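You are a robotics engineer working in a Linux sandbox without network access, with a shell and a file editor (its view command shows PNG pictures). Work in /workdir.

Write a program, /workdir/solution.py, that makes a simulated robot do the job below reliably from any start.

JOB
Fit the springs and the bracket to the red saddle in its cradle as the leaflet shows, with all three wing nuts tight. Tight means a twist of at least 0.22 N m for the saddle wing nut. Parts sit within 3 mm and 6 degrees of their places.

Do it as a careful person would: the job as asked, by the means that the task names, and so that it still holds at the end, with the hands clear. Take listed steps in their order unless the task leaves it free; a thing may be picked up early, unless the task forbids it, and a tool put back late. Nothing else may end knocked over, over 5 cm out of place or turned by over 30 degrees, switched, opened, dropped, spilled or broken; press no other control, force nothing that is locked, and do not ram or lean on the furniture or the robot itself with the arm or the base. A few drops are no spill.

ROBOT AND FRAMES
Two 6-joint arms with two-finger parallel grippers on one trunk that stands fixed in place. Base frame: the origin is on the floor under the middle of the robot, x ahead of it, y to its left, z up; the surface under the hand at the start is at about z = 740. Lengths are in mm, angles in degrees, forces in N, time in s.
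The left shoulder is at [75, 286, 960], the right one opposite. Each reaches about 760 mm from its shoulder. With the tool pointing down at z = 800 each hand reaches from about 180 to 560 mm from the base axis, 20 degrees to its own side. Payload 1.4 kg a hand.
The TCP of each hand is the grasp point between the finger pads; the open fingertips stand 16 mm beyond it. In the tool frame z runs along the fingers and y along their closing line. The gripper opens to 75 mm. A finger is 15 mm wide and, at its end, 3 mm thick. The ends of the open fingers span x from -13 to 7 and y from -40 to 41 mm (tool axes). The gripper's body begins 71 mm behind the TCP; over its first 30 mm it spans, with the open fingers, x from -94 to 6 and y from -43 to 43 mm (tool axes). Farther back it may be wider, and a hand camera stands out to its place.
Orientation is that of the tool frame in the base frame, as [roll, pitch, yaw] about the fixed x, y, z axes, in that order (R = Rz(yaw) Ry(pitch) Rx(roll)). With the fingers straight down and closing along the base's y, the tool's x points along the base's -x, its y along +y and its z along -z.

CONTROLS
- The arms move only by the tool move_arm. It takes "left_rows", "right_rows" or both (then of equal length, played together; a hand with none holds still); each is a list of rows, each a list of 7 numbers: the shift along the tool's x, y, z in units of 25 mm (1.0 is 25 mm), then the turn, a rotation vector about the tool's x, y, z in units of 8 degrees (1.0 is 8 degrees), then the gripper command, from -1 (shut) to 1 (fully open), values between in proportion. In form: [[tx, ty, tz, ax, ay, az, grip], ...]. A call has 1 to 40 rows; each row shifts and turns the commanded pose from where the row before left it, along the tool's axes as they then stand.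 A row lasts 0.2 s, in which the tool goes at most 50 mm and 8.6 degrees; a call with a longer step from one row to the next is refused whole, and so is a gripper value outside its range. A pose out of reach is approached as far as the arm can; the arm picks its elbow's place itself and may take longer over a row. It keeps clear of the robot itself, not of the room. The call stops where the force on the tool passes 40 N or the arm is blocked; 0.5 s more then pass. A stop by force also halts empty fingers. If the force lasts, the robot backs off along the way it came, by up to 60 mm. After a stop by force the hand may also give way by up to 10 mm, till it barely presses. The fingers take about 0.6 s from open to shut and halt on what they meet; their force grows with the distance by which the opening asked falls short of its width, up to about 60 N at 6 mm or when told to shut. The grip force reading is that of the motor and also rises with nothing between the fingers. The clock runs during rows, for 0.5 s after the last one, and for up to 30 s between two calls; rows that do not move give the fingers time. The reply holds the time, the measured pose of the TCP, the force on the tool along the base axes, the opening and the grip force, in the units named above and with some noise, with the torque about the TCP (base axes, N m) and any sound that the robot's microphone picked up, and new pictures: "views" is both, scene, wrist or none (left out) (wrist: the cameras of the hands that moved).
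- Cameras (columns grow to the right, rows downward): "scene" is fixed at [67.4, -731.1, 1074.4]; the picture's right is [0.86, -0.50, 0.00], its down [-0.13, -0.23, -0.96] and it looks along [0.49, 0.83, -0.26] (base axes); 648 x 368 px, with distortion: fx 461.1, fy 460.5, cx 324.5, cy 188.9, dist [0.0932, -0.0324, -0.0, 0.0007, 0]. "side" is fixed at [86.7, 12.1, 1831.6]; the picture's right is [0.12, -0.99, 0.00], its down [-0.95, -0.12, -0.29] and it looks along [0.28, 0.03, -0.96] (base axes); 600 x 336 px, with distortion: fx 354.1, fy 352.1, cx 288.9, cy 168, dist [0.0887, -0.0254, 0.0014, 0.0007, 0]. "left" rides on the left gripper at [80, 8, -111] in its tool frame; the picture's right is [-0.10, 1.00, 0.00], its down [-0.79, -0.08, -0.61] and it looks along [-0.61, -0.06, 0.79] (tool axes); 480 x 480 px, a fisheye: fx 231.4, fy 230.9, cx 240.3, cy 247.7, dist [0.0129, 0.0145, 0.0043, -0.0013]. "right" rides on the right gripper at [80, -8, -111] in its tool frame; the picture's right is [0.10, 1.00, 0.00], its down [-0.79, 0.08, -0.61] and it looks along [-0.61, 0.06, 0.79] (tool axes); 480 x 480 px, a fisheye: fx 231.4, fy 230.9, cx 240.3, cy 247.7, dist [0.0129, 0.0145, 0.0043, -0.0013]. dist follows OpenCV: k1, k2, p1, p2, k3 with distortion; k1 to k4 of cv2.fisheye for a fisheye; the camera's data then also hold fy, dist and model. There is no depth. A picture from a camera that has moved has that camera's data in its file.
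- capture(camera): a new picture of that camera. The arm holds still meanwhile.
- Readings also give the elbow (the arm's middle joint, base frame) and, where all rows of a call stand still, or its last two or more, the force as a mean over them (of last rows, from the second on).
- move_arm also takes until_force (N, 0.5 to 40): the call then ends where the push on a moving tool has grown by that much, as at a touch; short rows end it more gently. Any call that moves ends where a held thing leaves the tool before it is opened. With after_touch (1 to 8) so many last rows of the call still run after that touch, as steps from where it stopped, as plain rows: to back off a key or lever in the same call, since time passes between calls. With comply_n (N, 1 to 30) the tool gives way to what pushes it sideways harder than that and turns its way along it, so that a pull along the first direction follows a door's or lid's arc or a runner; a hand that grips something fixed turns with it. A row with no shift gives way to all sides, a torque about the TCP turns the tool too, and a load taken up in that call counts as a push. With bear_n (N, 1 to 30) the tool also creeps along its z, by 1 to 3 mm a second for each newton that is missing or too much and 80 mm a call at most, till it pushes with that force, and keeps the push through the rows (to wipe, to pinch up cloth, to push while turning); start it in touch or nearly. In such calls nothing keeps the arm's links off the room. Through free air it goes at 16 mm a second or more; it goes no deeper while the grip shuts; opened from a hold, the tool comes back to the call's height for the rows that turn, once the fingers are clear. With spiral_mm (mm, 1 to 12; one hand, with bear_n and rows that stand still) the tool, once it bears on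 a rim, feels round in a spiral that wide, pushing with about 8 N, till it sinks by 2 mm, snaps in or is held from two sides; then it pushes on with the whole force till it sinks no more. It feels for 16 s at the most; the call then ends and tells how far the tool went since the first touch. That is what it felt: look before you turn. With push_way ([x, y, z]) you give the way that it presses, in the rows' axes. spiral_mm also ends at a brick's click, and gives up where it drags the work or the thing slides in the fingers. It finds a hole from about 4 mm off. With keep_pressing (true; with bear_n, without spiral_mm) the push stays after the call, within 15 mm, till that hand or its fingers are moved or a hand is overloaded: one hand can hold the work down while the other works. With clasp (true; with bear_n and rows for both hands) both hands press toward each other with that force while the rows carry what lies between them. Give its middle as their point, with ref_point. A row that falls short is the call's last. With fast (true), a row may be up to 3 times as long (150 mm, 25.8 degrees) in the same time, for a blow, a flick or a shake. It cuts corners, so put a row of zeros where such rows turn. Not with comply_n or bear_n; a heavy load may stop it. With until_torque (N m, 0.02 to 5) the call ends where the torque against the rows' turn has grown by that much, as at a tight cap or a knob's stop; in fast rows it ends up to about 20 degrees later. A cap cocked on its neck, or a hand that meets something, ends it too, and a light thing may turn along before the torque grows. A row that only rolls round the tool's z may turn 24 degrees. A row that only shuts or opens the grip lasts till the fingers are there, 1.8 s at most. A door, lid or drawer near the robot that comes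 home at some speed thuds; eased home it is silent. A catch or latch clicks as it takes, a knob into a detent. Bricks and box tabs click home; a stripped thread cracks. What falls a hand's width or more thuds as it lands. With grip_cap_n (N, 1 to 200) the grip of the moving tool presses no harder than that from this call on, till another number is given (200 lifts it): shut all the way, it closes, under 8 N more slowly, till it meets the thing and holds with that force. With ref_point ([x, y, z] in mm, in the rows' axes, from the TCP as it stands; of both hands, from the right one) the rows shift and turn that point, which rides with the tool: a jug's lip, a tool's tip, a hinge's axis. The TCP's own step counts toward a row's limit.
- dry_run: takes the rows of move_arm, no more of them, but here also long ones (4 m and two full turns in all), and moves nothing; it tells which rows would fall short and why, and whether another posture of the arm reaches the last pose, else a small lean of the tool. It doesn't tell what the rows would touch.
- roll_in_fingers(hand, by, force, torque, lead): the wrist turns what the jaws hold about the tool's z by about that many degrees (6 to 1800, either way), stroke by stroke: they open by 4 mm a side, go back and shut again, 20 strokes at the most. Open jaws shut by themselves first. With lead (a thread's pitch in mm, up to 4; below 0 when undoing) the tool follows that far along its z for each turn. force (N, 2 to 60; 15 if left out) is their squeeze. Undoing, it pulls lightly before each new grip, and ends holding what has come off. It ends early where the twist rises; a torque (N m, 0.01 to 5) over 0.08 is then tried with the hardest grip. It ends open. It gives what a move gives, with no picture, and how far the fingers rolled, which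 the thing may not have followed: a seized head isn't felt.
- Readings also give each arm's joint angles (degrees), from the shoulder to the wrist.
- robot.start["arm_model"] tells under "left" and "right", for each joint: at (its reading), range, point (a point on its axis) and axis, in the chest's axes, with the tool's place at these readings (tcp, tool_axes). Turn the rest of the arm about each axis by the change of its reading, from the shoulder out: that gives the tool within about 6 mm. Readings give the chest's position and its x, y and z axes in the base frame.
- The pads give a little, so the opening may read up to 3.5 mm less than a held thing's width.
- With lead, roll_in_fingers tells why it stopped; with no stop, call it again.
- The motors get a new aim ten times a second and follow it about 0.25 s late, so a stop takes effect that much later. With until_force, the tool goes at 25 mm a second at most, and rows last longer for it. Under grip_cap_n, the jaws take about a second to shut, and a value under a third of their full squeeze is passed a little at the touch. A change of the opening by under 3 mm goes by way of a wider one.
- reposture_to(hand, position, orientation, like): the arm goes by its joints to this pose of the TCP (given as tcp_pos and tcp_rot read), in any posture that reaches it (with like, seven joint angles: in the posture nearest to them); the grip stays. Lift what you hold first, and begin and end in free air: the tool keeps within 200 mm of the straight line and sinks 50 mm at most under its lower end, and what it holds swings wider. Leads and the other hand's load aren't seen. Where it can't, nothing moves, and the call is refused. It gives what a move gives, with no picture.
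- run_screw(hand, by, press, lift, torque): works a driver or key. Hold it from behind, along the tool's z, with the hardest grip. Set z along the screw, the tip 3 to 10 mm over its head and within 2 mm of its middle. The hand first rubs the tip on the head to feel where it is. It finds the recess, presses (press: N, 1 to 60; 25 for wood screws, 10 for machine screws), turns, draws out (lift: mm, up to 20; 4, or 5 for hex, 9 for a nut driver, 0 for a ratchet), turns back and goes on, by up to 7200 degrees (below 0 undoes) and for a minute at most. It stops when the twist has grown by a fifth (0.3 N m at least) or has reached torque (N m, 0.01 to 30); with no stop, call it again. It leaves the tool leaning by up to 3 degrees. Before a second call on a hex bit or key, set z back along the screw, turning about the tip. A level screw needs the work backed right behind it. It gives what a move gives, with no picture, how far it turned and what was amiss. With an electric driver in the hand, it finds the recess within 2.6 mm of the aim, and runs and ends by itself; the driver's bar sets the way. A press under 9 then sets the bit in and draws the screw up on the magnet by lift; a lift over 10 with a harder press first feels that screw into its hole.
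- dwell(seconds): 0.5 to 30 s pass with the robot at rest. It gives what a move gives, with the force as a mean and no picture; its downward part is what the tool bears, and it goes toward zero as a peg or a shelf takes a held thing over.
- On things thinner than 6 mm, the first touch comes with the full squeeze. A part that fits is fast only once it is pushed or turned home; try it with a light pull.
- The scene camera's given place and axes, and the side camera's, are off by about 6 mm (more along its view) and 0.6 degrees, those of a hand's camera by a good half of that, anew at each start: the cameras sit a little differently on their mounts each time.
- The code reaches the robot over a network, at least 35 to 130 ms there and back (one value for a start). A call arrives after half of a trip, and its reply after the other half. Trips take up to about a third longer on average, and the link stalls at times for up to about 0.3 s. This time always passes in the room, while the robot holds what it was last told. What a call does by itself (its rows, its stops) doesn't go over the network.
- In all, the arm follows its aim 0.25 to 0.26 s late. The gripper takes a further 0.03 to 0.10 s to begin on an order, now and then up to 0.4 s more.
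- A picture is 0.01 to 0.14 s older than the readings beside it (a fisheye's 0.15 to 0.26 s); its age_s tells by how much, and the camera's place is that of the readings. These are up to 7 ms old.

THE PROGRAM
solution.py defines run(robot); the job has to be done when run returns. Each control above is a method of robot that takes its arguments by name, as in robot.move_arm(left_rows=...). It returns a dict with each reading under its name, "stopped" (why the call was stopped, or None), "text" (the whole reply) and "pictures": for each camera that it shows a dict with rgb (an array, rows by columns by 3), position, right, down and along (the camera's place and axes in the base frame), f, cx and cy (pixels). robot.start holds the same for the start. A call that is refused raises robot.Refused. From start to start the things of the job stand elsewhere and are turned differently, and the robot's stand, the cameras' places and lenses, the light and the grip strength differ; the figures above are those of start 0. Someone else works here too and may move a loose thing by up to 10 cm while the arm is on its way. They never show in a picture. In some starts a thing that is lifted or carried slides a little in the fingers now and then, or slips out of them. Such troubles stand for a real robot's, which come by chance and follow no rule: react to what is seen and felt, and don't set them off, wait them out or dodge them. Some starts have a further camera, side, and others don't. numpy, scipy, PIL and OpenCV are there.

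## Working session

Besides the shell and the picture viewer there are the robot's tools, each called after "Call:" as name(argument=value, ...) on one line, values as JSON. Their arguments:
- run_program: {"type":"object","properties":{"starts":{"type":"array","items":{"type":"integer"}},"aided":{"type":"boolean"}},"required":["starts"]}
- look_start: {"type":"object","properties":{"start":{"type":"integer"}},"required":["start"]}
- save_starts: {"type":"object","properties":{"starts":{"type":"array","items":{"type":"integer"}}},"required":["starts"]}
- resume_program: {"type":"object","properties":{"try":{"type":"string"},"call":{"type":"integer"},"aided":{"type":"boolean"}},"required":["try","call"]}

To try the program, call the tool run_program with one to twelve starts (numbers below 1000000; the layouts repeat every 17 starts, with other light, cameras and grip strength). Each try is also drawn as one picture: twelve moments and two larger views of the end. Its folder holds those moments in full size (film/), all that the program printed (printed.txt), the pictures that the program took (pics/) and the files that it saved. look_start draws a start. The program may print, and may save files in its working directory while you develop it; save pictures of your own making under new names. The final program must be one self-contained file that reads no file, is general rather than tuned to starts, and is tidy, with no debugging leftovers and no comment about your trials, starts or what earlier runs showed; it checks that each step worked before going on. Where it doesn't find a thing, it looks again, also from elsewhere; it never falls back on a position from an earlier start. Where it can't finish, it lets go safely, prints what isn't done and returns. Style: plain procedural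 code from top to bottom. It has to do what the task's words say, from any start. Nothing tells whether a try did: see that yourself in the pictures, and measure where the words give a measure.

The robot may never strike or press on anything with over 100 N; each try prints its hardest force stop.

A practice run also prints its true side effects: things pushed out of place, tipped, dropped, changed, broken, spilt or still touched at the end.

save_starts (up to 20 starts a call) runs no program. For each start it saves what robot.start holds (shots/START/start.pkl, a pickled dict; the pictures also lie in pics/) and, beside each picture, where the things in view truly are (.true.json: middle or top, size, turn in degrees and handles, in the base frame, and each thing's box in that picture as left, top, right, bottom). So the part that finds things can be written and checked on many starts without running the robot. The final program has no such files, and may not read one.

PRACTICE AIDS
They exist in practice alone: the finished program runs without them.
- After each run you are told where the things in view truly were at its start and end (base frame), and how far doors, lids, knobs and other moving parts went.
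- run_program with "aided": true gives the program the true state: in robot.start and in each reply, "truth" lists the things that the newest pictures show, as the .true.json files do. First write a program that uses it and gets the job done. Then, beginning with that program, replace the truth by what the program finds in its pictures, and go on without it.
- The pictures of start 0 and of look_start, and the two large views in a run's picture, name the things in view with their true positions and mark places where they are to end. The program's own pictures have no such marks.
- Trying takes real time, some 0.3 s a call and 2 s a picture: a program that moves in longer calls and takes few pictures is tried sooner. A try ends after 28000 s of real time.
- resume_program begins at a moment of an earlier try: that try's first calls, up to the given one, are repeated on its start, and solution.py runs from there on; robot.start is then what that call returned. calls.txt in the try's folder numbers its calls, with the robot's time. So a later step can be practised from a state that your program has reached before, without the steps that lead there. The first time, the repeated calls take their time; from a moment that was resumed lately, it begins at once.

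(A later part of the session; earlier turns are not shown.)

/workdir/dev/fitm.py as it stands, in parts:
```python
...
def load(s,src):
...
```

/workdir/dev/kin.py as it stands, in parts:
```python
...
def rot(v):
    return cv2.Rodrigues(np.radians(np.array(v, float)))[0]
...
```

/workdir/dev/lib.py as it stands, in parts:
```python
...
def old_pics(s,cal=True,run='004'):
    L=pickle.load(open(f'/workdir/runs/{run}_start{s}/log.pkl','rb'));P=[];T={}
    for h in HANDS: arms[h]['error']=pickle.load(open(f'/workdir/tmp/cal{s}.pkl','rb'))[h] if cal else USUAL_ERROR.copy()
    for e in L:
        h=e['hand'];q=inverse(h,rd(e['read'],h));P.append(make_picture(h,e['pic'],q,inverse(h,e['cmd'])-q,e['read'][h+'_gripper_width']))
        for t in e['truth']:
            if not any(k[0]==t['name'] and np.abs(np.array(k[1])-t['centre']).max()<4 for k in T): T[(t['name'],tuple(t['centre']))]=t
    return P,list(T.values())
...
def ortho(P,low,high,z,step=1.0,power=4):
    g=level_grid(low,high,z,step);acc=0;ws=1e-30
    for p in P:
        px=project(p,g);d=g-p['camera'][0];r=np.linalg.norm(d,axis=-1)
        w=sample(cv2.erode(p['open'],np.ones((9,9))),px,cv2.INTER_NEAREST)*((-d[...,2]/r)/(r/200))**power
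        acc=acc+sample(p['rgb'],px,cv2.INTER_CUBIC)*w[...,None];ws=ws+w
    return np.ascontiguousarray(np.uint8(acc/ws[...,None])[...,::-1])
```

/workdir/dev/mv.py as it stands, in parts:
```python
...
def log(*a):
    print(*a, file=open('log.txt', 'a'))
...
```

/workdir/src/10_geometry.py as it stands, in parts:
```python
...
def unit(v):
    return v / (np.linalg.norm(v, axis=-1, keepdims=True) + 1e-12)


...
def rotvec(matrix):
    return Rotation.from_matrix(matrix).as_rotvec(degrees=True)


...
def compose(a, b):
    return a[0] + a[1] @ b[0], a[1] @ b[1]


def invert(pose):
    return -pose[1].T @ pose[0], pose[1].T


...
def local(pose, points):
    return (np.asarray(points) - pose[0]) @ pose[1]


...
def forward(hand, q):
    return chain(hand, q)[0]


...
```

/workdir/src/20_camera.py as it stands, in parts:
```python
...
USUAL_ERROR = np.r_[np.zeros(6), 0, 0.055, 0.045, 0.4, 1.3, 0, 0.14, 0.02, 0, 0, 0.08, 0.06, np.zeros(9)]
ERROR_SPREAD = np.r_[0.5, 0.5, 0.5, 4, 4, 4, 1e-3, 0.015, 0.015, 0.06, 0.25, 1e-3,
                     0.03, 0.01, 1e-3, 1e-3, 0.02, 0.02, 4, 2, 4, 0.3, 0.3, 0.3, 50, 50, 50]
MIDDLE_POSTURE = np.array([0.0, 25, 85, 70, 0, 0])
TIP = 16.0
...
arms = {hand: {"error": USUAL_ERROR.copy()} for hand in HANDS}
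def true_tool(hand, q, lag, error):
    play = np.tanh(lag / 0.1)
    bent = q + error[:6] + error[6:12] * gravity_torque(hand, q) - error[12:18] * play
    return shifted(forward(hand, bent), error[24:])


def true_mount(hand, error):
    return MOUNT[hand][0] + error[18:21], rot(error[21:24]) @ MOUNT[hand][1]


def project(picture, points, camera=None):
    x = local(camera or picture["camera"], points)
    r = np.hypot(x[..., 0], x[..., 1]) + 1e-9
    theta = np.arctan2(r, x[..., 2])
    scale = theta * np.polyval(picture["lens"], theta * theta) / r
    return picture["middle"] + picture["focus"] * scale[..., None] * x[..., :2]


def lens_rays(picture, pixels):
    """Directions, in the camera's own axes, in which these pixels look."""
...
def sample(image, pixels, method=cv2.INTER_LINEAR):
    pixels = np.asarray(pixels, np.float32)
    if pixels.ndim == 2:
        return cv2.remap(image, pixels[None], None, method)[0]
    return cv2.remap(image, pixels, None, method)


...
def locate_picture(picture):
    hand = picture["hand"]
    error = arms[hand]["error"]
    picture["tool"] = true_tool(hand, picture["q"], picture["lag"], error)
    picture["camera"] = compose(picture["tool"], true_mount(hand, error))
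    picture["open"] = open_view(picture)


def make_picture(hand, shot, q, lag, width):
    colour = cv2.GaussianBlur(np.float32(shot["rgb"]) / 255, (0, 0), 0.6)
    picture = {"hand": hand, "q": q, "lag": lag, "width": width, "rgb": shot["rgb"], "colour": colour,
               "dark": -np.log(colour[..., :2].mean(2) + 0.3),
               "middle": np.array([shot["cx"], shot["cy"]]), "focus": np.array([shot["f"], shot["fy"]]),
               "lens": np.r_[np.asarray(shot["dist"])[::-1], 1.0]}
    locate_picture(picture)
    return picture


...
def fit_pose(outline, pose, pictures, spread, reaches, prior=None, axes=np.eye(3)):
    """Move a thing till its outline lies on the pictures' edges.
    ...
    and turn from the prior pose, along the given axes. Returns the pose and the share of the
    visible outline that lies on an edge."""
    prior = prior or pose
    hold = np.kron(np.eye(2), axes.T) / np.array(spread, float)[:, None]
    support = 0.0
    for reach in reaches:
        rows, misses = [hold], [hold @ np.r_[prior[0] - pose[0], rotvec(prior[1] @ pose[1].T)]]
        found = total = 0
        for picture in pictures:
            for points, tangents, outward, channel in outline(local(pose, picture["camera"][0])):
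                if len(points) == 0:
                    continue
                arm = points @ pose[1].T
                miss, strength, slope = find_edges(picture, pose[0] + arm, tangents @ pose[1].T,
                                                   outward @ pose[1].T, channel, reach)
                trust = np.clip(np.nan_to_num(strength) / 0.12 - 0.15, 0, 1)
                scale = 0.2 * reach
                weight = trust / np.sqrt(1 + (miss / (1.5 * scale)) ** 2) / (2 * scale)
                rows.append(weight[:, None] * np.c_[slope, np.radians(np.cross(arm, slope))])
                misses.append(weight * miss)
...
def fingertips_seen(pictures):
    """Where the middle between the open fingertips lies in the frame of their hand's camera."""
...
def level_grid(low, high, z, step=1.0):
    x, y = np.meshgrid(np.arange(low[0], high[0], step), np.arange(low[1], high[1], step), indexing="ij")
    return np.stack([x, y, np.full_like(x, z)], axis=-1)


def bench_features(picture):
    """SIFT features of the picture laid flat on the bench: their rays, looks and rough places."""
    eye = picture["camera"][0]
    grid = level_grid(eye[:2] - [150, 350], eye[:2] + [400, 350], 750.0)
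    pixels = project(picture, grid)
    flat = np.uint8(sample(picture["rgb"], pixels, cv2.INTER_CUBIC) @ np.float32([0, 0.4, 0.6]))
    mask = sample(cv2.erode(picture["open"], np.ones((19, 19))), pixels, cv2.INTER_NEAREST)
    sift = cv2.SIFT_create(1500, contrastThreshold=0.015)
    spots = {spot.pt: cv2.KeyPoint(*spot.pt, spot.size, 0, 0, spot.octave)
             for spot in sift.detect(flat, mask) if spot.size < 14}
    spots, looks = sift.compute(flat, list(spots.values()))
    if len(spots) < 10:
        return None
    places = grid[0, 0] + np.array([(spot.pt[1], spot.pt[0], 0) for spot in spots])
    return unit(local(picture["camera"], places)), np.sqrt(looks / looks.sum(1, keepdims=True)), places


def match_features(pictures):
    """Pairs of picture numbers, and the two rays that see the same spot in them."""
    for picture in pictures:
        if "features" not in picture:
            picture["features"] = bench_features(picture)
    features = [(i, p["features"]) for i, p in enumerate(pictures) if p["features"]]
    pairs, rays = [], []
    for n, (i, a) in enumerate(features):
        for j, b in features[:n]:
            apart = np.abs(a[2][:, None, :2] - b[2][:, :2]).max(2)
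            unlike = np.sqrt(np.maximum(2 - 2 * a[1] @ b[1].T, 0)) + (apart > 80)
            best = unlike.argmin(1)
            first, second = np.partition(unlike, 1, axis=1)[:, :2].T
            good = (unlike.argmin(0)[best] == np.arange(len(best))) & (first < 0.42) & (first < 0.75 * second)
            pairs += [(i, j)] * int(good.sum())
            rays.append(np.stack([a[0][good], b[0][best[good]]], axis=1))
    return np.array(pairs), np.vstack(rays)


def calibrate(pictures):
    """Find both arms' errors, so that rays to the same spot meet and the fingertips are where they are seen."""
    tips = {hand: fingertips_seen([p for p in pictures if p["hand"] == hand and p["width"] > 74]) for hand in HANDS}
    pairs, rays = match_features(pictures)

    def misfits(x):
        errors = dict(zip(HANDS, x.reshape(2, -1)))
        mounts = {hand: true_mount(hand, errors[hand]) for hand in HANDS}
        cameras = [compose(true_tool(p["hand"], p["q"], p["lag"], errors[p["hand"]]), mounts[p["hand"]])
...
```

View /workdir/tmp/a.png

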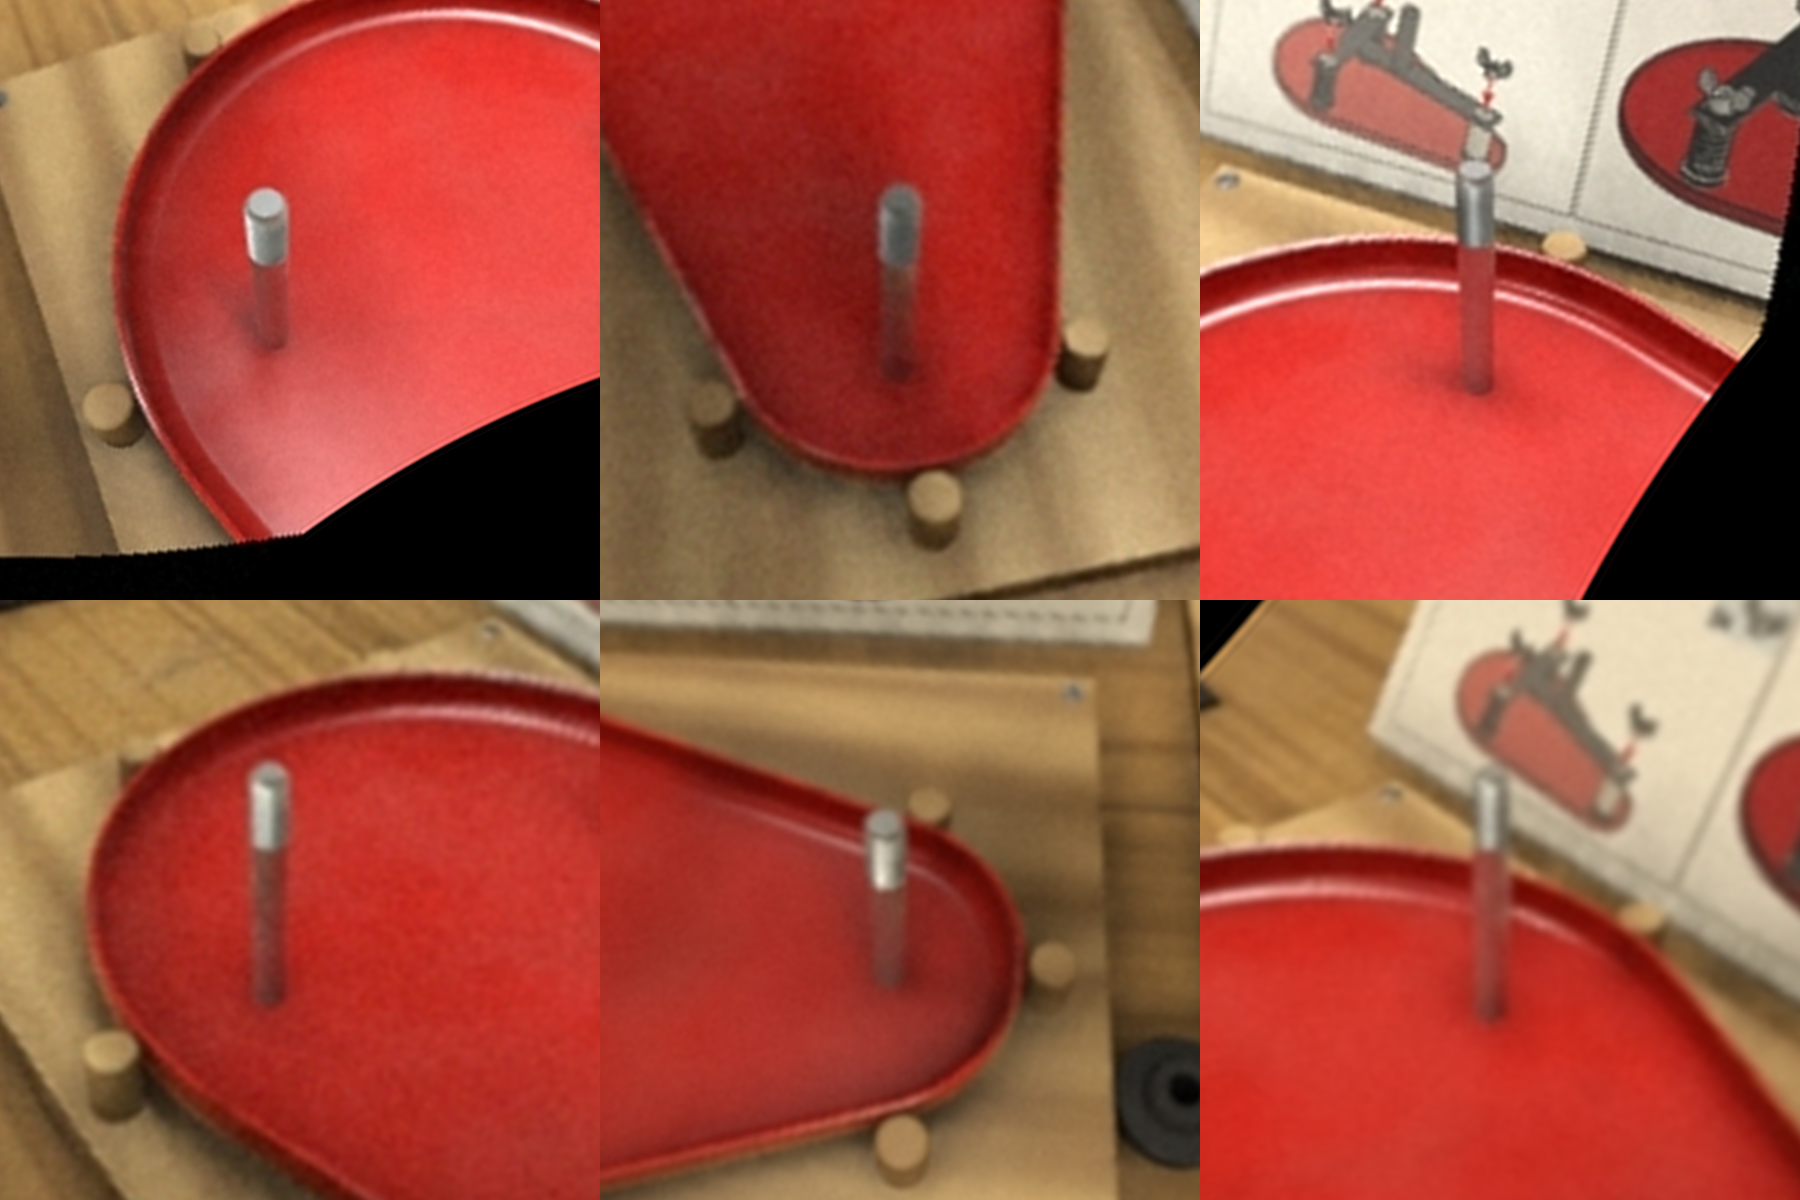

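```bash
cd /workdir && python - <<'E'
s=open('src/20_camera.py').read()
a=s.index('def calibrate(')
s=s[:a]+'''def calibrate(pictures, matches, scales, surface=None):
    """Find both arms' errors, so that the fingertips are where they are seen and rays to the same
    spot meet; with surface, which gives the bench's height at any place, they meet on the bench."""
    tips = {hand: fingertips_seen([p for p in pictures if p["hand"] == hand]) for hand in HANDS}
    pairs, rays = matches

    def sight_lines(errors):
        cameras = [compose(true_tool(p["hand"], p["q"], p["lag"], errors[p["hand"]]),
                           true_mount(p["hand"], errors[p["hand"]])) for p in pictures]
        return (np.array([camera[0] for camera in cameras])[pairs],
                (np.array([camera[1] for camera in cameras])[pairs] @ rays[..., None])[..., 0])

    def landings(eyes, seen, z):
        return eyes + seen * (z - eyes[..., 2:]) / seen[..., 2:]

    def misfits(x):
        errors = dict(zip(HANDS, x.reshape(2, -1)))
        eyes, seen = sight_lines(errors)
        baseline = unit(eyes[:, :1] - eyes[:, 1:])
        normals = np.cross(baseline, seen)
        gaps = (normals[:, 0] * seen[:, 1]).sum(1) / np.sqrt((normals ** 2).sum((1, 2))) * pictures[0]["focus"][0]
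        parallax = (np.diff(landings(eyes, seen, levels), axis=1) * baseline).sum((1, 2)) * seen[:, :, 2].prod(1)
        fingers = [local(true_mount(hand, errors[hand]), [0, 0, TIP]) - tips[hand] for hand in HANDS]
        drift = [true_tool(hand, MIDDLE_POSTURE, 0, errors[hand])[0] - forward(hand, MIDDLE_POSTURE)[0]
                 for hand in HANDS]
        return np.r_[gaps, parallax[flat], np.ravel(fingers) / 0.1, np.ravel(drift) / 5,
                     ((x.reshape(2, -1) - USUAL_ERROR) / ERROR_SPREAD).ravel()]

    x = np.concatenate([arms[hand]["error"] for hand in HANDS])
    levels, flat = 0.0, np.zeros(len(pairs), bool)
    if surface:
        eyes, seen = sight_lines(dict(zip(HANDS, x.reshape(2, -1))))
        levels = surface(landings(eyes, seen, BOARD_TOP).mean(1))[:, None, None]
        apart = np.linalg.norm(np.diff(landings(eyes, seen, levels), axis=1), axis=(1, 2))
        flat = (levels.ravel() < BOARD_TOP + 7) & (apart < 1 + 0.05 * np.linalg.norm(eyes[:, 0] - eyes[:, 1], axis=1))
    count = len(pairs) + flat.sum()
    free = np.flatnonzero(np.tile(ERROR_SPREAD, 2) > 2e-3)
    for scale in scales:
        now = misfits(x)
        slopes = np.array([(misfits(x + 0.01 * np.eye(len(x))[k]) - now) / 0.01 for k in free]).T
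        weight, step = np.ones(len(now)), np.zeros(len(free))
        for _ in range(5):
            gaps = (now + slopes @ step)[:count]
            weight[:count] = 1 / (1 + (gaps / scale) ** 2) / (1 + scale) ** 2
            step = np.linalg.solve((slopes.T * weight) @ slopes, -slopes.T @ (now * weight))
        x[free] += step
    for hand, error in zip(HANDS, x.reshape(2, -1)):
        arms[hand]["error"] = error
    for picture in pictures:
        locate_picture(picture)
    return np.median(np.abs(gaps)) < 0.6


'''
s=s.replace("    for picture in pictures:\n        if \"features\" not in picture:\n            picture[\"features\"] = bench_features(picture)\n    features = [(i, p[\"features\"]) for i, p in enumerate(pictures) if p[\"features\"]]","    features = [(i, f) for i, f in enumerate(map(bench_features, pictures)) if f]")
s=s.replace("""            apart = np.abs(a[2][:, None, :2] - b[2][:, :2]).max(2)
            unlike = np.sqrt(np.maximum(2 - 2 * a[1] @ b[1].T, 0)) + (apart > 80)
            best = unlike.argmin(1)
            first, second = np.partition(unlike, 1, axis=1)[:, :2].T
            good = (unlike.argmin(0)[best] == np.arange(len(best))) & (first < 0.42) & (first < 0.75 * second)
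""","""            apart = np.maximum(np.abs(a[2][:, :1] - b[2][:, 0]), np.abs(a[2][:, 1:2] - b[2][:, 1])) > 80
            unlike = 1 - a[1] @ b[1].T + apart
            best = unlike.argmin(1)
            first, second = np.partition(unlike, 1, axis=1)[:, :2].T
            good = (unlike.min(0)[best] == first) & (first < 0.09) & (first < 0.56 * second)
""").replace("keepdims=True)), places\n","keepdims=True)), np.float32(places)\n").replace("[400, 350], 750.0)","[400, 350], BOARD_TOP)")
s=s.replace('''"dark": -np.log(colour[..., :2].mean(2) + 0.3),''','''"dark": -np.log(colour[..., :2].mean(2) + 0.3), "red": colour @ np.float32([1.5, -2.5, 0.8]),''')
open('src/20_camera.py','w').write(s)
E
cat > src/30_bench.py <<'E'
# ---------------------------------------------------------------- the saddle and the bench round it
# The saddle's frame lies on the floor under its middle, with the nose toward -y.

TABLE_TOP, BOARD_TOP, CRADLE_TOP, RIM_TOP, STUD_TOP = 740.0, 749.0, 752.0, 770.0, 822.0
SADDLE_CIRCLES = [(59.5, 94.5), (-118.0, 36.0)]
STUDS = np.array([[55.0, 60.0], [-55.0, 60.0], [0.0, -120.0]])
# Blocks as (x from, x to, y from, y to, top): the cradle, the parts board and its three ridges.
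BLOCKS = [(-110, 110, -178, 178, CRADLE_TOP), (-147, 166, -404, -212, BOARD_TOP)] + [
    (-64, -32, y - 4, y + 4, 757.0) for y in (-372, -308, -244)]
MAP_LOW, MAP_HIGH = np.array([-350.0, -900.0]), np.array([450.0, 750.0])

bench = {}


def saddle_rim(count=90):
    """Points round the saddle's rim, and their outward directions."""
    (rear, big), (nose, small) = SADDLE_CIRCLES
    lean = np.arcsin((big - small) / (rear - nose))
    back, front = np.linspace(-lean, np.pi + lean, count // 2), np.linspace(np.pi + lean, 2 * np.pi - lean, count // 6)
    share = np.linspace(0, 1, count // 6 + 2)[1:-1]
    turn = np.r_[back, 0 * share + back[-1], front, 0 * share + front[-1]]
    blend = np.r_[0 * back, share, 0 * front + 1, 1 - share]
    outward = np.c_[np.cos(turn), np.sin(turn), 0 * turn]
    centres = np.c_[0 * blend, rear + blend * (nose - rear), 0 * blend + RIM_TOP]
    return centres + outward * (big + blend * (small - big))[:, None], outward


def saddle_outline(eye):
    points, outward = saddle_rim()
    far = (unit(points - eye) * outward).sum(1) > -0.05
    return [(points[far], np.cross(UP, outward[far]), outward[far], "red")]


def fixed_heights():
    """Height map of the fixed things, 1 mm a cell, in the saddle's frame."""
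    x, y, heights = np.moveaxis(np.float32(level_grid(MAP_LOW, MAP_HIGH, TABLE_TOP)), 2, 0)
    for x0, x1, y0, y1, top in BLOCKS:
        heights[(x >= x0) & (x <= x1) & (y >= y0) & (y <= y1)] = top
    return np.ascontiguousarray(heights)


def height_at(points, heights=None):
    cells = np.clip(local(bench["frame"], points)[..., :2], MAP_LOW, MAP_HIGH - 1) - MAP_LOW + 0.5
    return (bench["heights"] if heights is None else heights)[cells[..., 0].astype(int), cells[..., 1].astype(int)]


def find_saddle(pictures):
    """The saddle's rough pose: where its shape best covers the red in the pictures, or None."""
    grid = level_grid([0, -700], [900, 800], RIM_TOP - 8, 5.0)
    votes, seen = 0.0, 0.2
    for picture in pictures:
        pixels = project(picture, grid)
        red, green, blue = np.moveaxis(sample(picture["colour"], pixels) + 0.02, 2, 0)
        weight = sample(picture["open"], pixels, cv2.INTER_NEAREST) * unit(grid - picture["camera"][0])[..., 2] ** 2
        votes = votes + 10 * weight * np.where((red > 1.4 * green) & (red * blue > 1.35 * green ** 2), 1, -1)
        seen = seen + 10 * weight
    best, pose = 0.4, None
    for yaw in range(0, 360, 5):
        shape = np.zeros((81, 81), np.float32)
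        cv2.fillConvexPoly(shape, np.int32((saddle_rim()[0] @ rot([0, 0, yaw]).T)[:, 1::-1] / 5 + 40.5), 1)
        border = cv2.dilate(shape, np.ones((11, 11))) - shape
        score = cv2.filter2D(np.float32(votes / seen), -1, (shape / shape.sum() - border / border.sum()) / 2)
        if score.max() > best:
            best, pose = score.max(), (grid.reshape(-1, 3)[score.argmax()] * [1, 1, 0], rot([0, 0, yaw]))
    return pose


E
cat > dev/t_cal.py <<'E'
exec(open('dev/lib.py').read())
cv2.setNumThreads(1)
def cloud(P,M):
    pairs,rays=M
    e=np.array([p['camera'][0] for p in P])[pairs];d=(np.array([p['camera'][1] for p in P])[pairs]@rays[...,None])[...,0]
    A=np.eye(3)-d[...,None]*d[...,None,:];X=np.linalg.solve(A.sum(1),(A@e[...,None]).sum(1))[...,0]
    gap=np.linalg.norm((A[:,0]@(X-e[:,0])[...,None])[...,0],axis=1)
    ok=(gap<.5)&((d[:,0]*d[:,1]).sum(1)<np.cos(.3));hs=np.array([p['hand']=='left' for p in P])[pairs].sum(1)
    return X[ok],hs[ok]
bench['heights']=fixed_heights()
if 'nocradle' in os.environ: bench['heights'][bench['heights']==CRADLE_TOP]=800
for s in map(int,sys.argv[1:]):
    P,T=old_pics(s,False)
    f=f'tmp/match{s}.pkl'
    if not os.path.exists(f): pickle.dump(match_features(P),open(f,'wb'))
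    M=pickle.load(open(f,'rb'))
    t=time.time();calibrate(P,M,(10,5,2,1));S=find_saddle(P);S,sup=fit_pose(saddle_outline,S,P,[20,20,5,.001,.001,5],[8,4,2]);bench['frame']=S
    ok=calibrate(P,M,(3,1.5,.7,.4,.4),height_at);t=time.time()-t
    S,sup=fit_pose(saddle_outline,S,P,[20,20,5,.001,.001,5],[8,4,2,1.5])
    pickle.dump({'S':S,**{h:arms[h]['error'] for h in HANDS}},open(f'tmp/cal{s}.pkl','wb'))
    X,hs=cloud(P,M);X=local((S[0]*[1,1,0],S[1]),X);pickle.dump((X,hs),open(f'tmp/cloud{s}.pkl','wb'))
    print(s,ok,'%.1fs'%t,np.bincount(hs),S[0],rotvec(S[1]),'%.2f'%sup,[t['centre'] for t in T if t['name']=='red saddle'])
    for h in HANDS: print('  ',arms[h]['error'][[0,1,2,3,4,5,7,8,9,10,12,13,16,17,18,19,20,21,22,23,24,25,26]])
    z=[]
    for x0,x1,y0,y1,top in BLOCKS[:2]+[(-180,100,-600,-410,740),(-180,100,190,400,740)]:
        k=(X[:,0]>x0)&(X[:,0]<x1)&(X[:,1]>y0)&(X[:,1]<y1)&(abs(X[:,2]-top)<6);z.append(np.percentile(X[k,2],[25,50,75]))
    print('  ',*z)
E
export OMP_NUM_THREADS=1 OPENBLAS_NUM_THREADS=1 nocradle=1; python dev/t_cal.py 17 18 24 > tmp/o1 2>&1 & python dev/t_cal.py 19 20 27 >tmp/o2 2>&1; wait; cat tmp/o1 tmp/o2
```

```text
17 True 15.8s [2934 1794 4120] [465.92 189.82  -0.93] [-0.    0.    0.84] 0.63 [[465.0, 189.0, 789.0]]
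   [ -0.39  -0.53  -0.22  -2.65  -1.99   2.23   0.06   0.04   0.43   1.5    0.16   0.02   0.08   0.04   2.8    0.44   2.21  -0.17   0.13  -0.17 -11.67  -4.46   2.52]
   [ 0.36 -0.85  0.29 -2.9   0.52  3.47  0.08  0.04  0.37  1.42  0.17  0.01  0.08  0.06  4.74  6.16 -1.75 -0.06  0.11 -0.3  -9.95 -3.91  3.3 ]
   [749.67 750.99 752.66] [747.17 748.58 750.49] [738.06 739.5  740.93] [738.66 739.66 740.69]
18 True 14.4s [3678  191 1757] [516.11 141.17  -1.1 ] [-0.    0.    0.83] 0.60 [[515.0, 139.0, 789.0]]
   [-0.27 -0.57  0.41  1.36 -1.01 -5.33  0.06  0.04  0.44  1.66  0.09  0.02  0.08  0.05  3.15  0.91 -4.83  0.01 -0.38 -0.    8.92  2.88  2.21]
   [ 0.35 -1.22  0.21 -0.08  1.01  3.51  0.07  0.04  0.38  1.41  0.15  0.03  0.08  0.04 -2.36 -1.29 -1.11 -0.09 -0.25 -0.18  0.3  -1.99 -0.46]
   [750.12 751.56 753.11] [747.74 749.23 751.01] [738.3  739.63 740.92] [737.64 738.94 740.57]
24 True 15.6s [2905 1394 4304] [413.44 240.47  -1.04] [-0.    0.    1.18] 0.63 [[415.0, 239.0, 789.0]]
   [-0.19 -0.64  0.81 -2.41 -0.    1.44  0.09  0.04  0.42  1.48  0.15  0.03  0.06  0.07  2.58  1.25 -1.43  0.21  0.33 -0.22 -4.45  0.27  6.48]
   [ 0.29 -1.05  0.99  1.25  0.6   0.13  0.1   0.03  0.28  1.84  0.13  0.04  0.05  0.03  2.25  2.49  2.91 -0.06 -0.52 -0.54  9.34 -0.27  2.75]
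   [750.16 751.95 754.07] [747.34 748.87 750.53] [738.9  740.27 741.68] [738.6  739.96 741.32]
19 True 15.8s [2578 1100 3319] [513.46  90.1   -2.7 ] [-0.    0.    1.41] 0.53 [[515.0, 89.0, 789.0]]
   [-0.36 -0.48  0.54 -2.3  -2.34 -0.3   0.07  0.04  0.34  1.39  0.13  0.    0.07  0.03  0.51  1.51  1.64  0.05 -0.26  0.16 -8.28 -4.31  7.26]
   [ 0.14 -0.6   0.74  5.64 -0.95  0.97  0.08  0.05  0.56  1.75  0.21  0.04  0.08  0.02  1.52 -1.14 -0.78 -0.38  0.24 -0.06 29.59 -4.27  1.47]
   [748.58 750.68 752.82] [746.32 748.3  750.29] [737.94 739.81 741.73] [738.42 739.73 741.09]
20 True 13.0s [3093 1205 2363] [465.16 188.76  -2.24] [-0.    0.    0.84] 0.60 [[465.0, 189.0, 789.0]]
   [-0.48 -0.27  0.42  1.48 -1.16 -1.55  0.05  0.04  0.41  1.36  0.12  0.03  0.06  0.06 -1.02 -0.75  4.91 -0.5  -0.23 -0.01  9.99  0.75  3.34]
   [ 0.6  -0.68  0.2  -0.17  2.29  1.32  0.06  0.04  0.47  1.4   0.15  0.02  0.09  0.05  3.66 -1.85 -1.51 -0.1  -0.21 -0.09  0.    1.95  1.35]
   [749.24 750.74 752.36] [746.6  748.23 750.61] [737.7  738.77 741.01] [738.08 739.67 741.59]
27 True 15.7s [3980 1148 2795] [361.58 239.57  -0.61] [-0.    0.    1.26] 0.68 [[365.0, 239.0, 789.0]]
   [-0.15 -0.2   0.14  2.24 -0.33  4.03  0.07  0.06  0.58  1.47  0.13 -0.01  0.08  0.04 -2.05  1.47  2.37  0.12 -0.16 -0.64  9.66 -2.77  1.1 ]
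   [-0.01 -0.54  0.54 -0.83 -1.48 -1.65  0.07  0.03  0.47  2.01  0.15 -0.02  0.07  0.03  0.66 -2.97 -2.3  -0.46 -0.42 -0.15  1.21 -3.35  1.22]
   [749.2  750.72 752.51] [747.06 749.07 751.39] [736.84 739.   741.86] [738.18 739.39 741.01]
```

```bash
cd /workdir && cat > tmp/lens.py <<'E'
exec(open('dev/lib.py').read())
cv2.setNumThreads(1)
# free per-picture poses + lens, epipolar only
import scipy.sparse as sp
for s in map(int,sys.argv[1:]):
  P,T=old_pics(s);PA,RA=pickle.load(open(f'tmp/match{s}.pkl','rb'))
  for h,lo,hi in (('left',0,27),('right',27,53)):
    k=((PA>=lo)&(PA<hi)).all(1);pairs=PA[k]-lo;Q=P[lo:hi];n=len(Q)
    px=project(Q[0],RA[k],(np.zeros(3),np.eye(3)))
    E=np.array([p['camera'][0] for p in Q]);R=np.array([p['camera'][1] for p in Q])
    def rays_(x): return lens_rays(dict(Q[0],middle=Q[0]['middle']+x[:2],focus=Q[0]['focus']+x[2:4],lens=Q[0]['lens']+[0,0,0,x[4]/100,0]),px)
    def f(x,rays):
        y=x[5:].reshape(n,6);eyes=(E+y[:,:3])[pairs];seen=((Rotation.from_rotvec(y[:,3:],degrees=True).as_matrix()@R)[pairs]@rays[...,None])[...,0]
        normals=np.cross(unit(eyes[:,:1]-eyes[:,1:]),seen)
        return np.r_[(normals[:,0]*seen[:,1]).sum(1)/np.sqrt((normals**2).sum((1,2)))*231,(y/[3,3,3,1,1,1]).ravel()]
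    x=np.zeros(5+6*n)
    for it in range(2):
        r0=rays_(x);now=f(x,r0);J=np.array([(f(x+.01*e,rays_(x+.01*e) if i<5 else r0)-now)/.01 for i,e in enumerate(np.eye(len(x)))]).T
        st=0*x;w=np.ones(len(now))
        for _ in range(8):
            g=(now+J@st)[:len(pairs)];w[:len(pairs)]=4/(1+(g/.4)**2);H=(J.T*w)@J;st=np.linalg.solve(H,-J.T@(now*w))
        x+=st
    print(s,h,x[:5],np.sqrt(np.diag(np.linalg.inv(H)))[:5],'%.3f'%np.median(abs(g)),x[5:].reshape(n,6).std(0))
E
export OMP_NUM_THREADS=1 OPENBLAS_NUM_THREADS=1; python tmp/lens.py 17 18 24 > tmp/o1 2>&1 & python tmp/lens.py 19 20 27 >tmp/o2 2>&1; wait; cat tmp/o1 tmp/o2
```

```text
17 left [ 1.27  4.18  3.7   4.   -0.05] [0.35 0.58 0.3  0.36 0.04] 0.230 [0.76 1.28 0.95 0.44 0.32 0.23]
17 right [-0.93  4.04  3.09  2.84  0.11] [0.33 0.53 0.29 0.32 0.04] 0.312 [0.89 0.81 0.9  0.4  0.19 0.23]
18 left [ 1.01  1.63  1.77  1.72 -0.07] [0.41 0.64 0.3  0.33 0.04] 0.211 [0.9  0.93 0.79 0.18 0.17 0.16]
18 right [-0.25  1.08  1.73  1.51 -0.04] [0.32 0.5  0.27 0.31 0.03] 0.220 [0.68 0.68 0.55 0.2  0.07 0.15]
24 left [ 0.62  1.66  2.21  2.39 -0.08] [0.31 0.55 0.25 0.31 0.03] 0.225 [0.76 0.9  1.2  0.33 0.16 0.18]
24 right [ 0.59  4.38  3.32  3.47 -0.11] [0.5  0.73 0.36 0.43 0.04] 0.238 [0.98 0.93 0.88 0.39 0.3  0.19]
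19 left [-0.29  2.72  1.82  1.99 -0.06] [0.33 0.54 0.24 0.3  0.04] 0.210 [0.86 0.83 0.7  0.28 0.15 0.13]
19 right [ 0.8   2.79  2.53  2.63 -0.12] [0.36 0.56 0.27 0.32 0.04] 0.259 [1.15 0.84 1.39 0.44 0.3  0.12]
20 left [-0.67  4.95  5.19  5.42 -0.04] [0.46 0.74 0.4  0.46 0.05] 0.377 [1.01 1.46 1.44 0.74 0.23 0.34]
20 right [-0.26  3.3   2.74  2.96 -0.07] [0.41 0.7  0.35 0.46 0.04] 0.226 [0.88 0.56 0.6  0.34 0.25 0.16]
27 left [ 1.09  2.85  1.99  2.16 -0.07] [0.37 0.6  0.31 0.35 0.04] 0.253 [0.8  0.89 0.87 0.25 0.21 0.18]
27 right [ 0.55  3.37  3.39  3.42 -0.06] [0.36 0.52 0.28 0.33 0.04] 0.276 [0.89 0.72 0.64 0.33 0.26 0.18]
```

```bash
cd /workdir && rm -f tmp/a.png; cat > tmp/b.py <<'E'
exec(open('dev/lib.py').read())
ALL=[]
for s in (17,18,19,20,24,27):
    P,T=old_pics(s);S=pickle.load(open(f'tmp/cal{s}.pkl','rb'))['S'];S=(S[0]*[1,1,0],np.eye(3))
    print([ (t['yaw'],t['size'],t['foot_top_z']) for t in T if t['name']=='red saddle'])
    for p in P: p['camera']=compose(invert(S),p['camera'])
    if s==17: ALL=P
im=ortho(ALL,(-160,-420),(180,200),750.5,1/3,8)
pts=saddle_rim()[0]
for x in pts: cv2.circle(im,(int((x[1]+420)*3),int((x[0]+160)*3)),2,(0,255,0),-1)
for x in STUDS: cv2.circle(im,(int((x[1]+420)*3),int((x[0]+160)*3)),12,(0,255,0),1)
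for x0,x1,y0,y1,top in BLOCKS: cv2.rectangle(im,(int((y0+420)*3),int((x0+160)*3)),(int((y1+420)*3),int((x1+160)*3)),(0,255,0),1)
cv2.imwrite('tmp/a.png',im)
E
python tmp/b.py
```

```text
[(-90.0, [308.0, 189.0, 68.0], [755.0, 822.0])]
[(-90.0, [308.0, 189.0, 68.0], [755.0, 822.0])]
[(-90.0, [308.0, 189.0, 68.0], [755.0, 822.0])]
[(-90.0, [308.0, 189.0, 68.0], [755.0, 822.0])]
[(-90.0, [308.0, 189.0, 68.0], [755.0, 822.0])]
[(-90.0, [308.0, 189.0, 68.0], [755.0, 822.0])]
```

View /workdir/tmp/a.png

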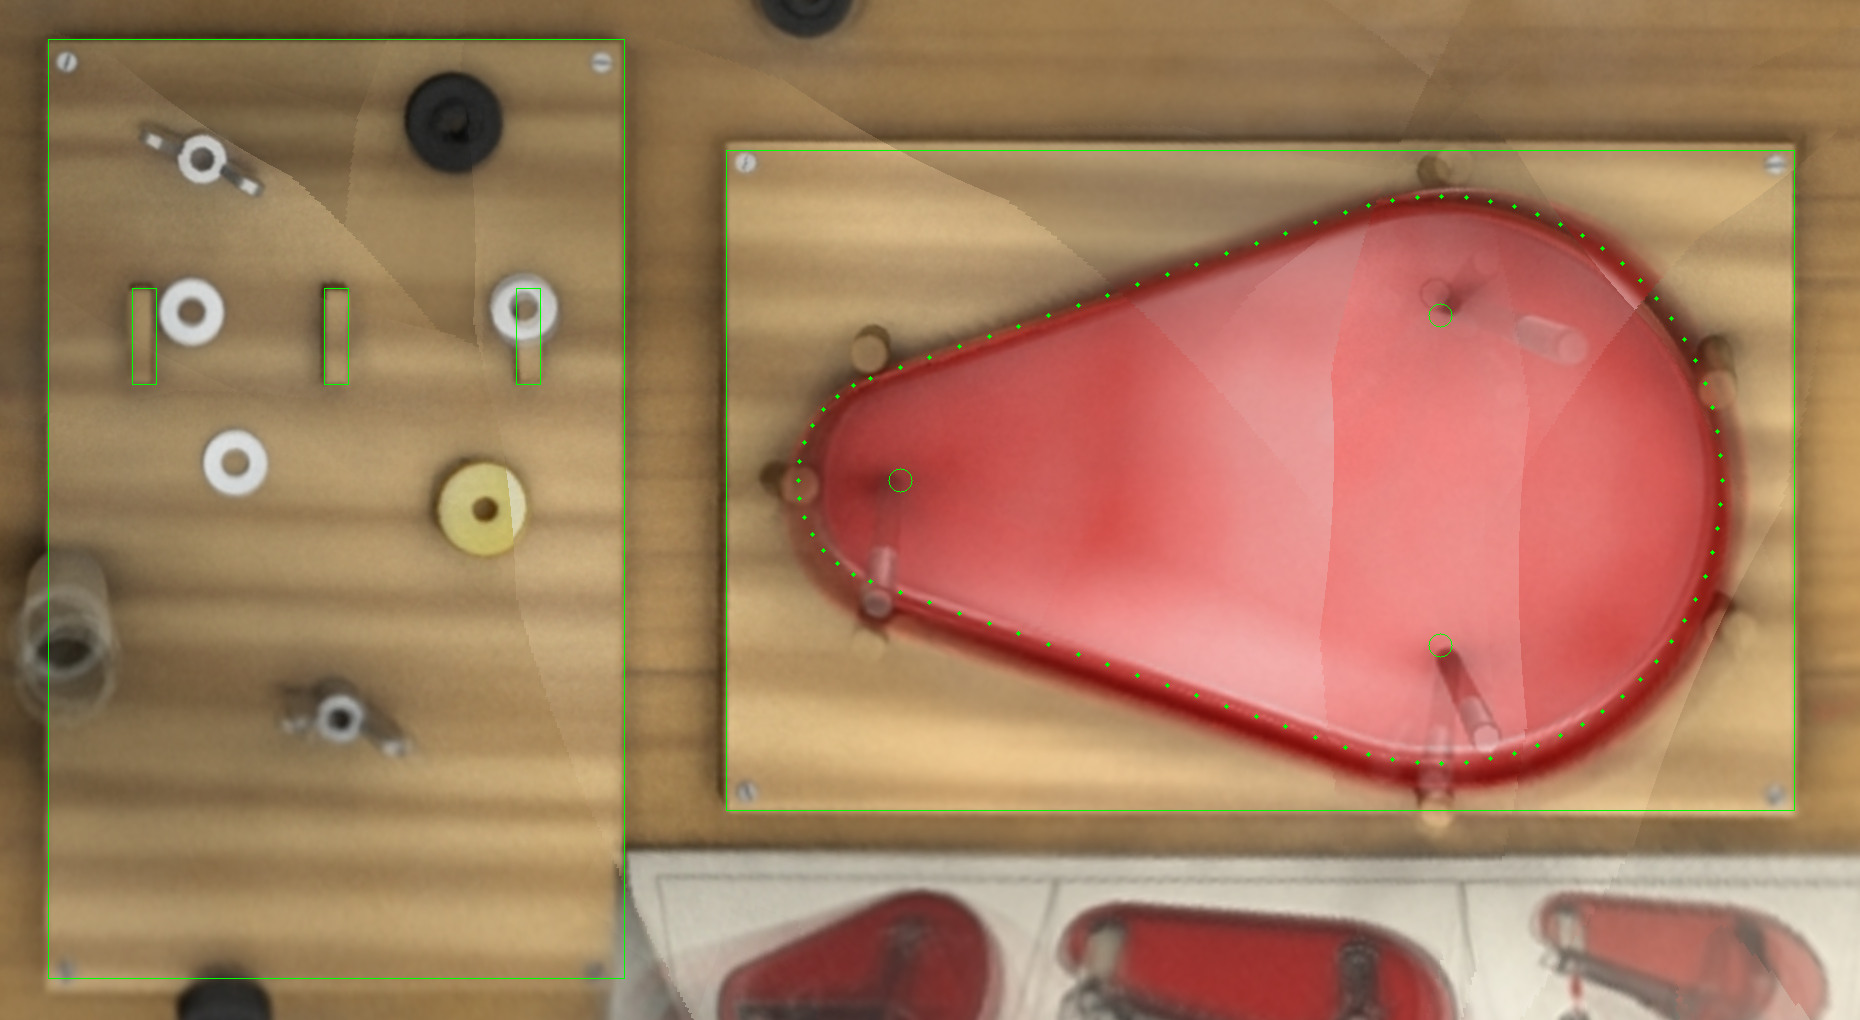

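```bash
cd /workdir && rm -f tmp/a.png; cat >> dev/lib.py <<'E'
def layout(s):
    T=[]
    for f in sorted(glob.glob(f'/workdir/shots/{s%17}/pics/*.true.json')):
        for t in json.load(open(f))['things']:
            if not any(k['name']==t['name'] and np.abs(np.array(k['centre'])-t['centre']).max()<4 for k in T): T.append(t)
    return T
E
cat > tmp/b.py <<'E'
exec(open('dev/lib.py').read())
ALL=[]
for s in (27,):
    P,T=old_pics(s);S=pickle.load(open(f'tmp/cal{s}.pkl','rb'))['S'];S=(S[0]*[1,1,0],np.eye(3))
    for p in P: p['camera']=compose(invert(S),p['camera'])
    ALL+=P
im=ortho(ALL,(-250,-950),(400,900),742,1,6)
col={'rubber pad':(0,0,0),'saddle washer':(255,255,255),'coil spring':(255,0,0),'spring cup':(0,255,255),'nose spacer':(255,255,0),'saddle wing nut':(0,255,0),'saddle bracket':(255,0,255)}
oth={}
for s in range(17):
    T=layout(s);c=[t['centre'] for t in T if t['name']=='red saddle'][0]
    for t in T:
        x=np.array(t['centre'])-[c[0],c[1],0]
        cv2.circle(im,(int(x[1]+950),int(x[0]+250)),3,col.get(t['name'],(0,0,255)),-1)
        if t['name']=='saddle bracket': print(s,c[:2],t['centre'],t['yaw'],t['tilt'],t['foot_top_z'],len([t for t in T if t['name'] in col]))
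        if t['name'] not in col: oth.setdefault(t['name'],set()).add((*[int(v) for v in x],*[int(v) for v in t['size']]))
for k,v in oth.items(): print(k,sorted(v)[:5])
for y in range(-900,900,100): cv2.putText(im,str(y),(y+950,12),0,.4,(0,255,0));cv2.line(im,(y+950,0),(y+950,25),(0,255,0))
for y in range(-200,400,100): cv2.putText(im,str(y),(0,y+250),0,.4,(0,255,0));cv2.line(im,(0,y+250),(25,y+250),(0,255,0))
X=np.vstack([pickle.load(open(f'tmp/cloud{s}.pkl','rb'))[0]@pickle.load(open(f'tmp/cal{s}.pkl','rb'))['S'][1].T for s in (17,18,19,20,24,27)])
side=np.full((330,1850,3),255,np.uint8)
for x in X[X[:,2]>765]:
    cv2.circle(side,(int(x[1]+950),int(1060-x[2])),1,tuple(int(v) for v in cv2.applyColorMap(np.uint8([[np.clip((x[0]+150)/2,0,255)]]),2)[0,0]),-1)
for y0,y1 in((-211,211),(-900,-460),(450,900)):
    k=(X[:,1]>y0)&(X[:,1]<y1)&(X[:,0]>100)
    print([(z,round(float(np.median(X[k&(abs(X[:,2]-z)<8),0])))) for z in range(760,1000,30) if (k&(abs(X[:,2]-z)<8)).sum()>2])
cv2.imwrite('tmp/a.png',np.vstack([im,side]))
E
python tmp/b.py
```

```text
Traceback (most recent call last):
  File "/workdir/tmp/b.py", line 11, in <module>
    T=layout(s);c=[t['centre'] for t in T if t['name']=='red saddle'][0]
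                  ~~~~~~~~~~~~~~~~~~~~~~~~~~~~~~~~~~~~~~~~~~~~~~~~~~~^^^
IndexError: list index out of range
```

View /workdir/tmp/a.png

```text
The path /workdir/tmp/a.png does not exist. Please provide a valid path.
```

```bash
cd /workdir && sed -i "s/    T=layout(s);c=.*/    T=layout(s);c=([t['centre'] for t in T if t['name']=='red saddle']+[np.array(t['centre'])+[20,524,0] for t in T if t['name']=='pedal block'])[0]/" tmp/b.py && python tmp/b.py
```

```text
0 [465. 189.] [487.0, 528.0, 777.0] -97.0 0 [740.0, 814.0] 15
1 [515. 139.] [444.0, 466.0, 777.0] -95.0 0 [740.0, 814.0] 15
2 [515.  89.] [578.0, 414.0, 777.0] -174.0 0 [740.0, 814.0] 15
3 [465. 189.] [464.0, 495.0, 777.0] -5.0 0 [740.0, 814.0] 15
4 [465. 189.] [431.0, 471.0, 777.0] 177.0 0 [740.0, 814.0] 15
5 [465. 189.] [413.0, 486.0, 777.0] -35.0 0 [740.0, 814.0] 15
6 [465. 189.] [423.0, 497.0, 777.0] 11.0 0 [740.0, 814.0] 15
7 [415. 239.] [400.0, 553.0, 777.0] 18.0 0 [740.0, 814.0] 15
8 [465. 189.] [596.0, 503.0, 777.0] 2.0 0 [740.0, 814.0] 15
9 [465.0, 139.0] [471.0, 446.0, 777.0] 68.0 0 [740.0, 814.0] 15
10 [365. 239.] [400.0, 598.0, 777.0] -175.0 0 [740.0, 814.0] 15
11 [465.0, 189.0] [484.0, 554.0, 777.0] 1.0 0 [740.0, 814.0] 15
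12 [515.0, 39.0] [461.0, 347.0, 777.0] -117.0 0 [740.0, 814.0] 15
13 [515. 139.] [474.0, 455.0, 777.0] -80.0 0 [740.0, 814.0] 15
14 [415. 239.] [416.0, 566.0, 777.0] 177.0 0 [740.0, 814.0] 15
15 [465. 189.] [516.0, 515.0, 777.0] 173.0 0 [740.0, 814.0] 15
16 [465. 139.] [388.0, 459.0, 777.0] 101.0 0 [740.0, 814.0] 15
pedal block [(-20, -524, 776, 24, 24, 72)]
red saddle [(0, 0, 789, 308, 189, 68)]
[(760, 131), (790, 156), (820, 174), (850, 191)]
[(760, 138), (790, 154), (820, 169)]
[(760, 127)]
```

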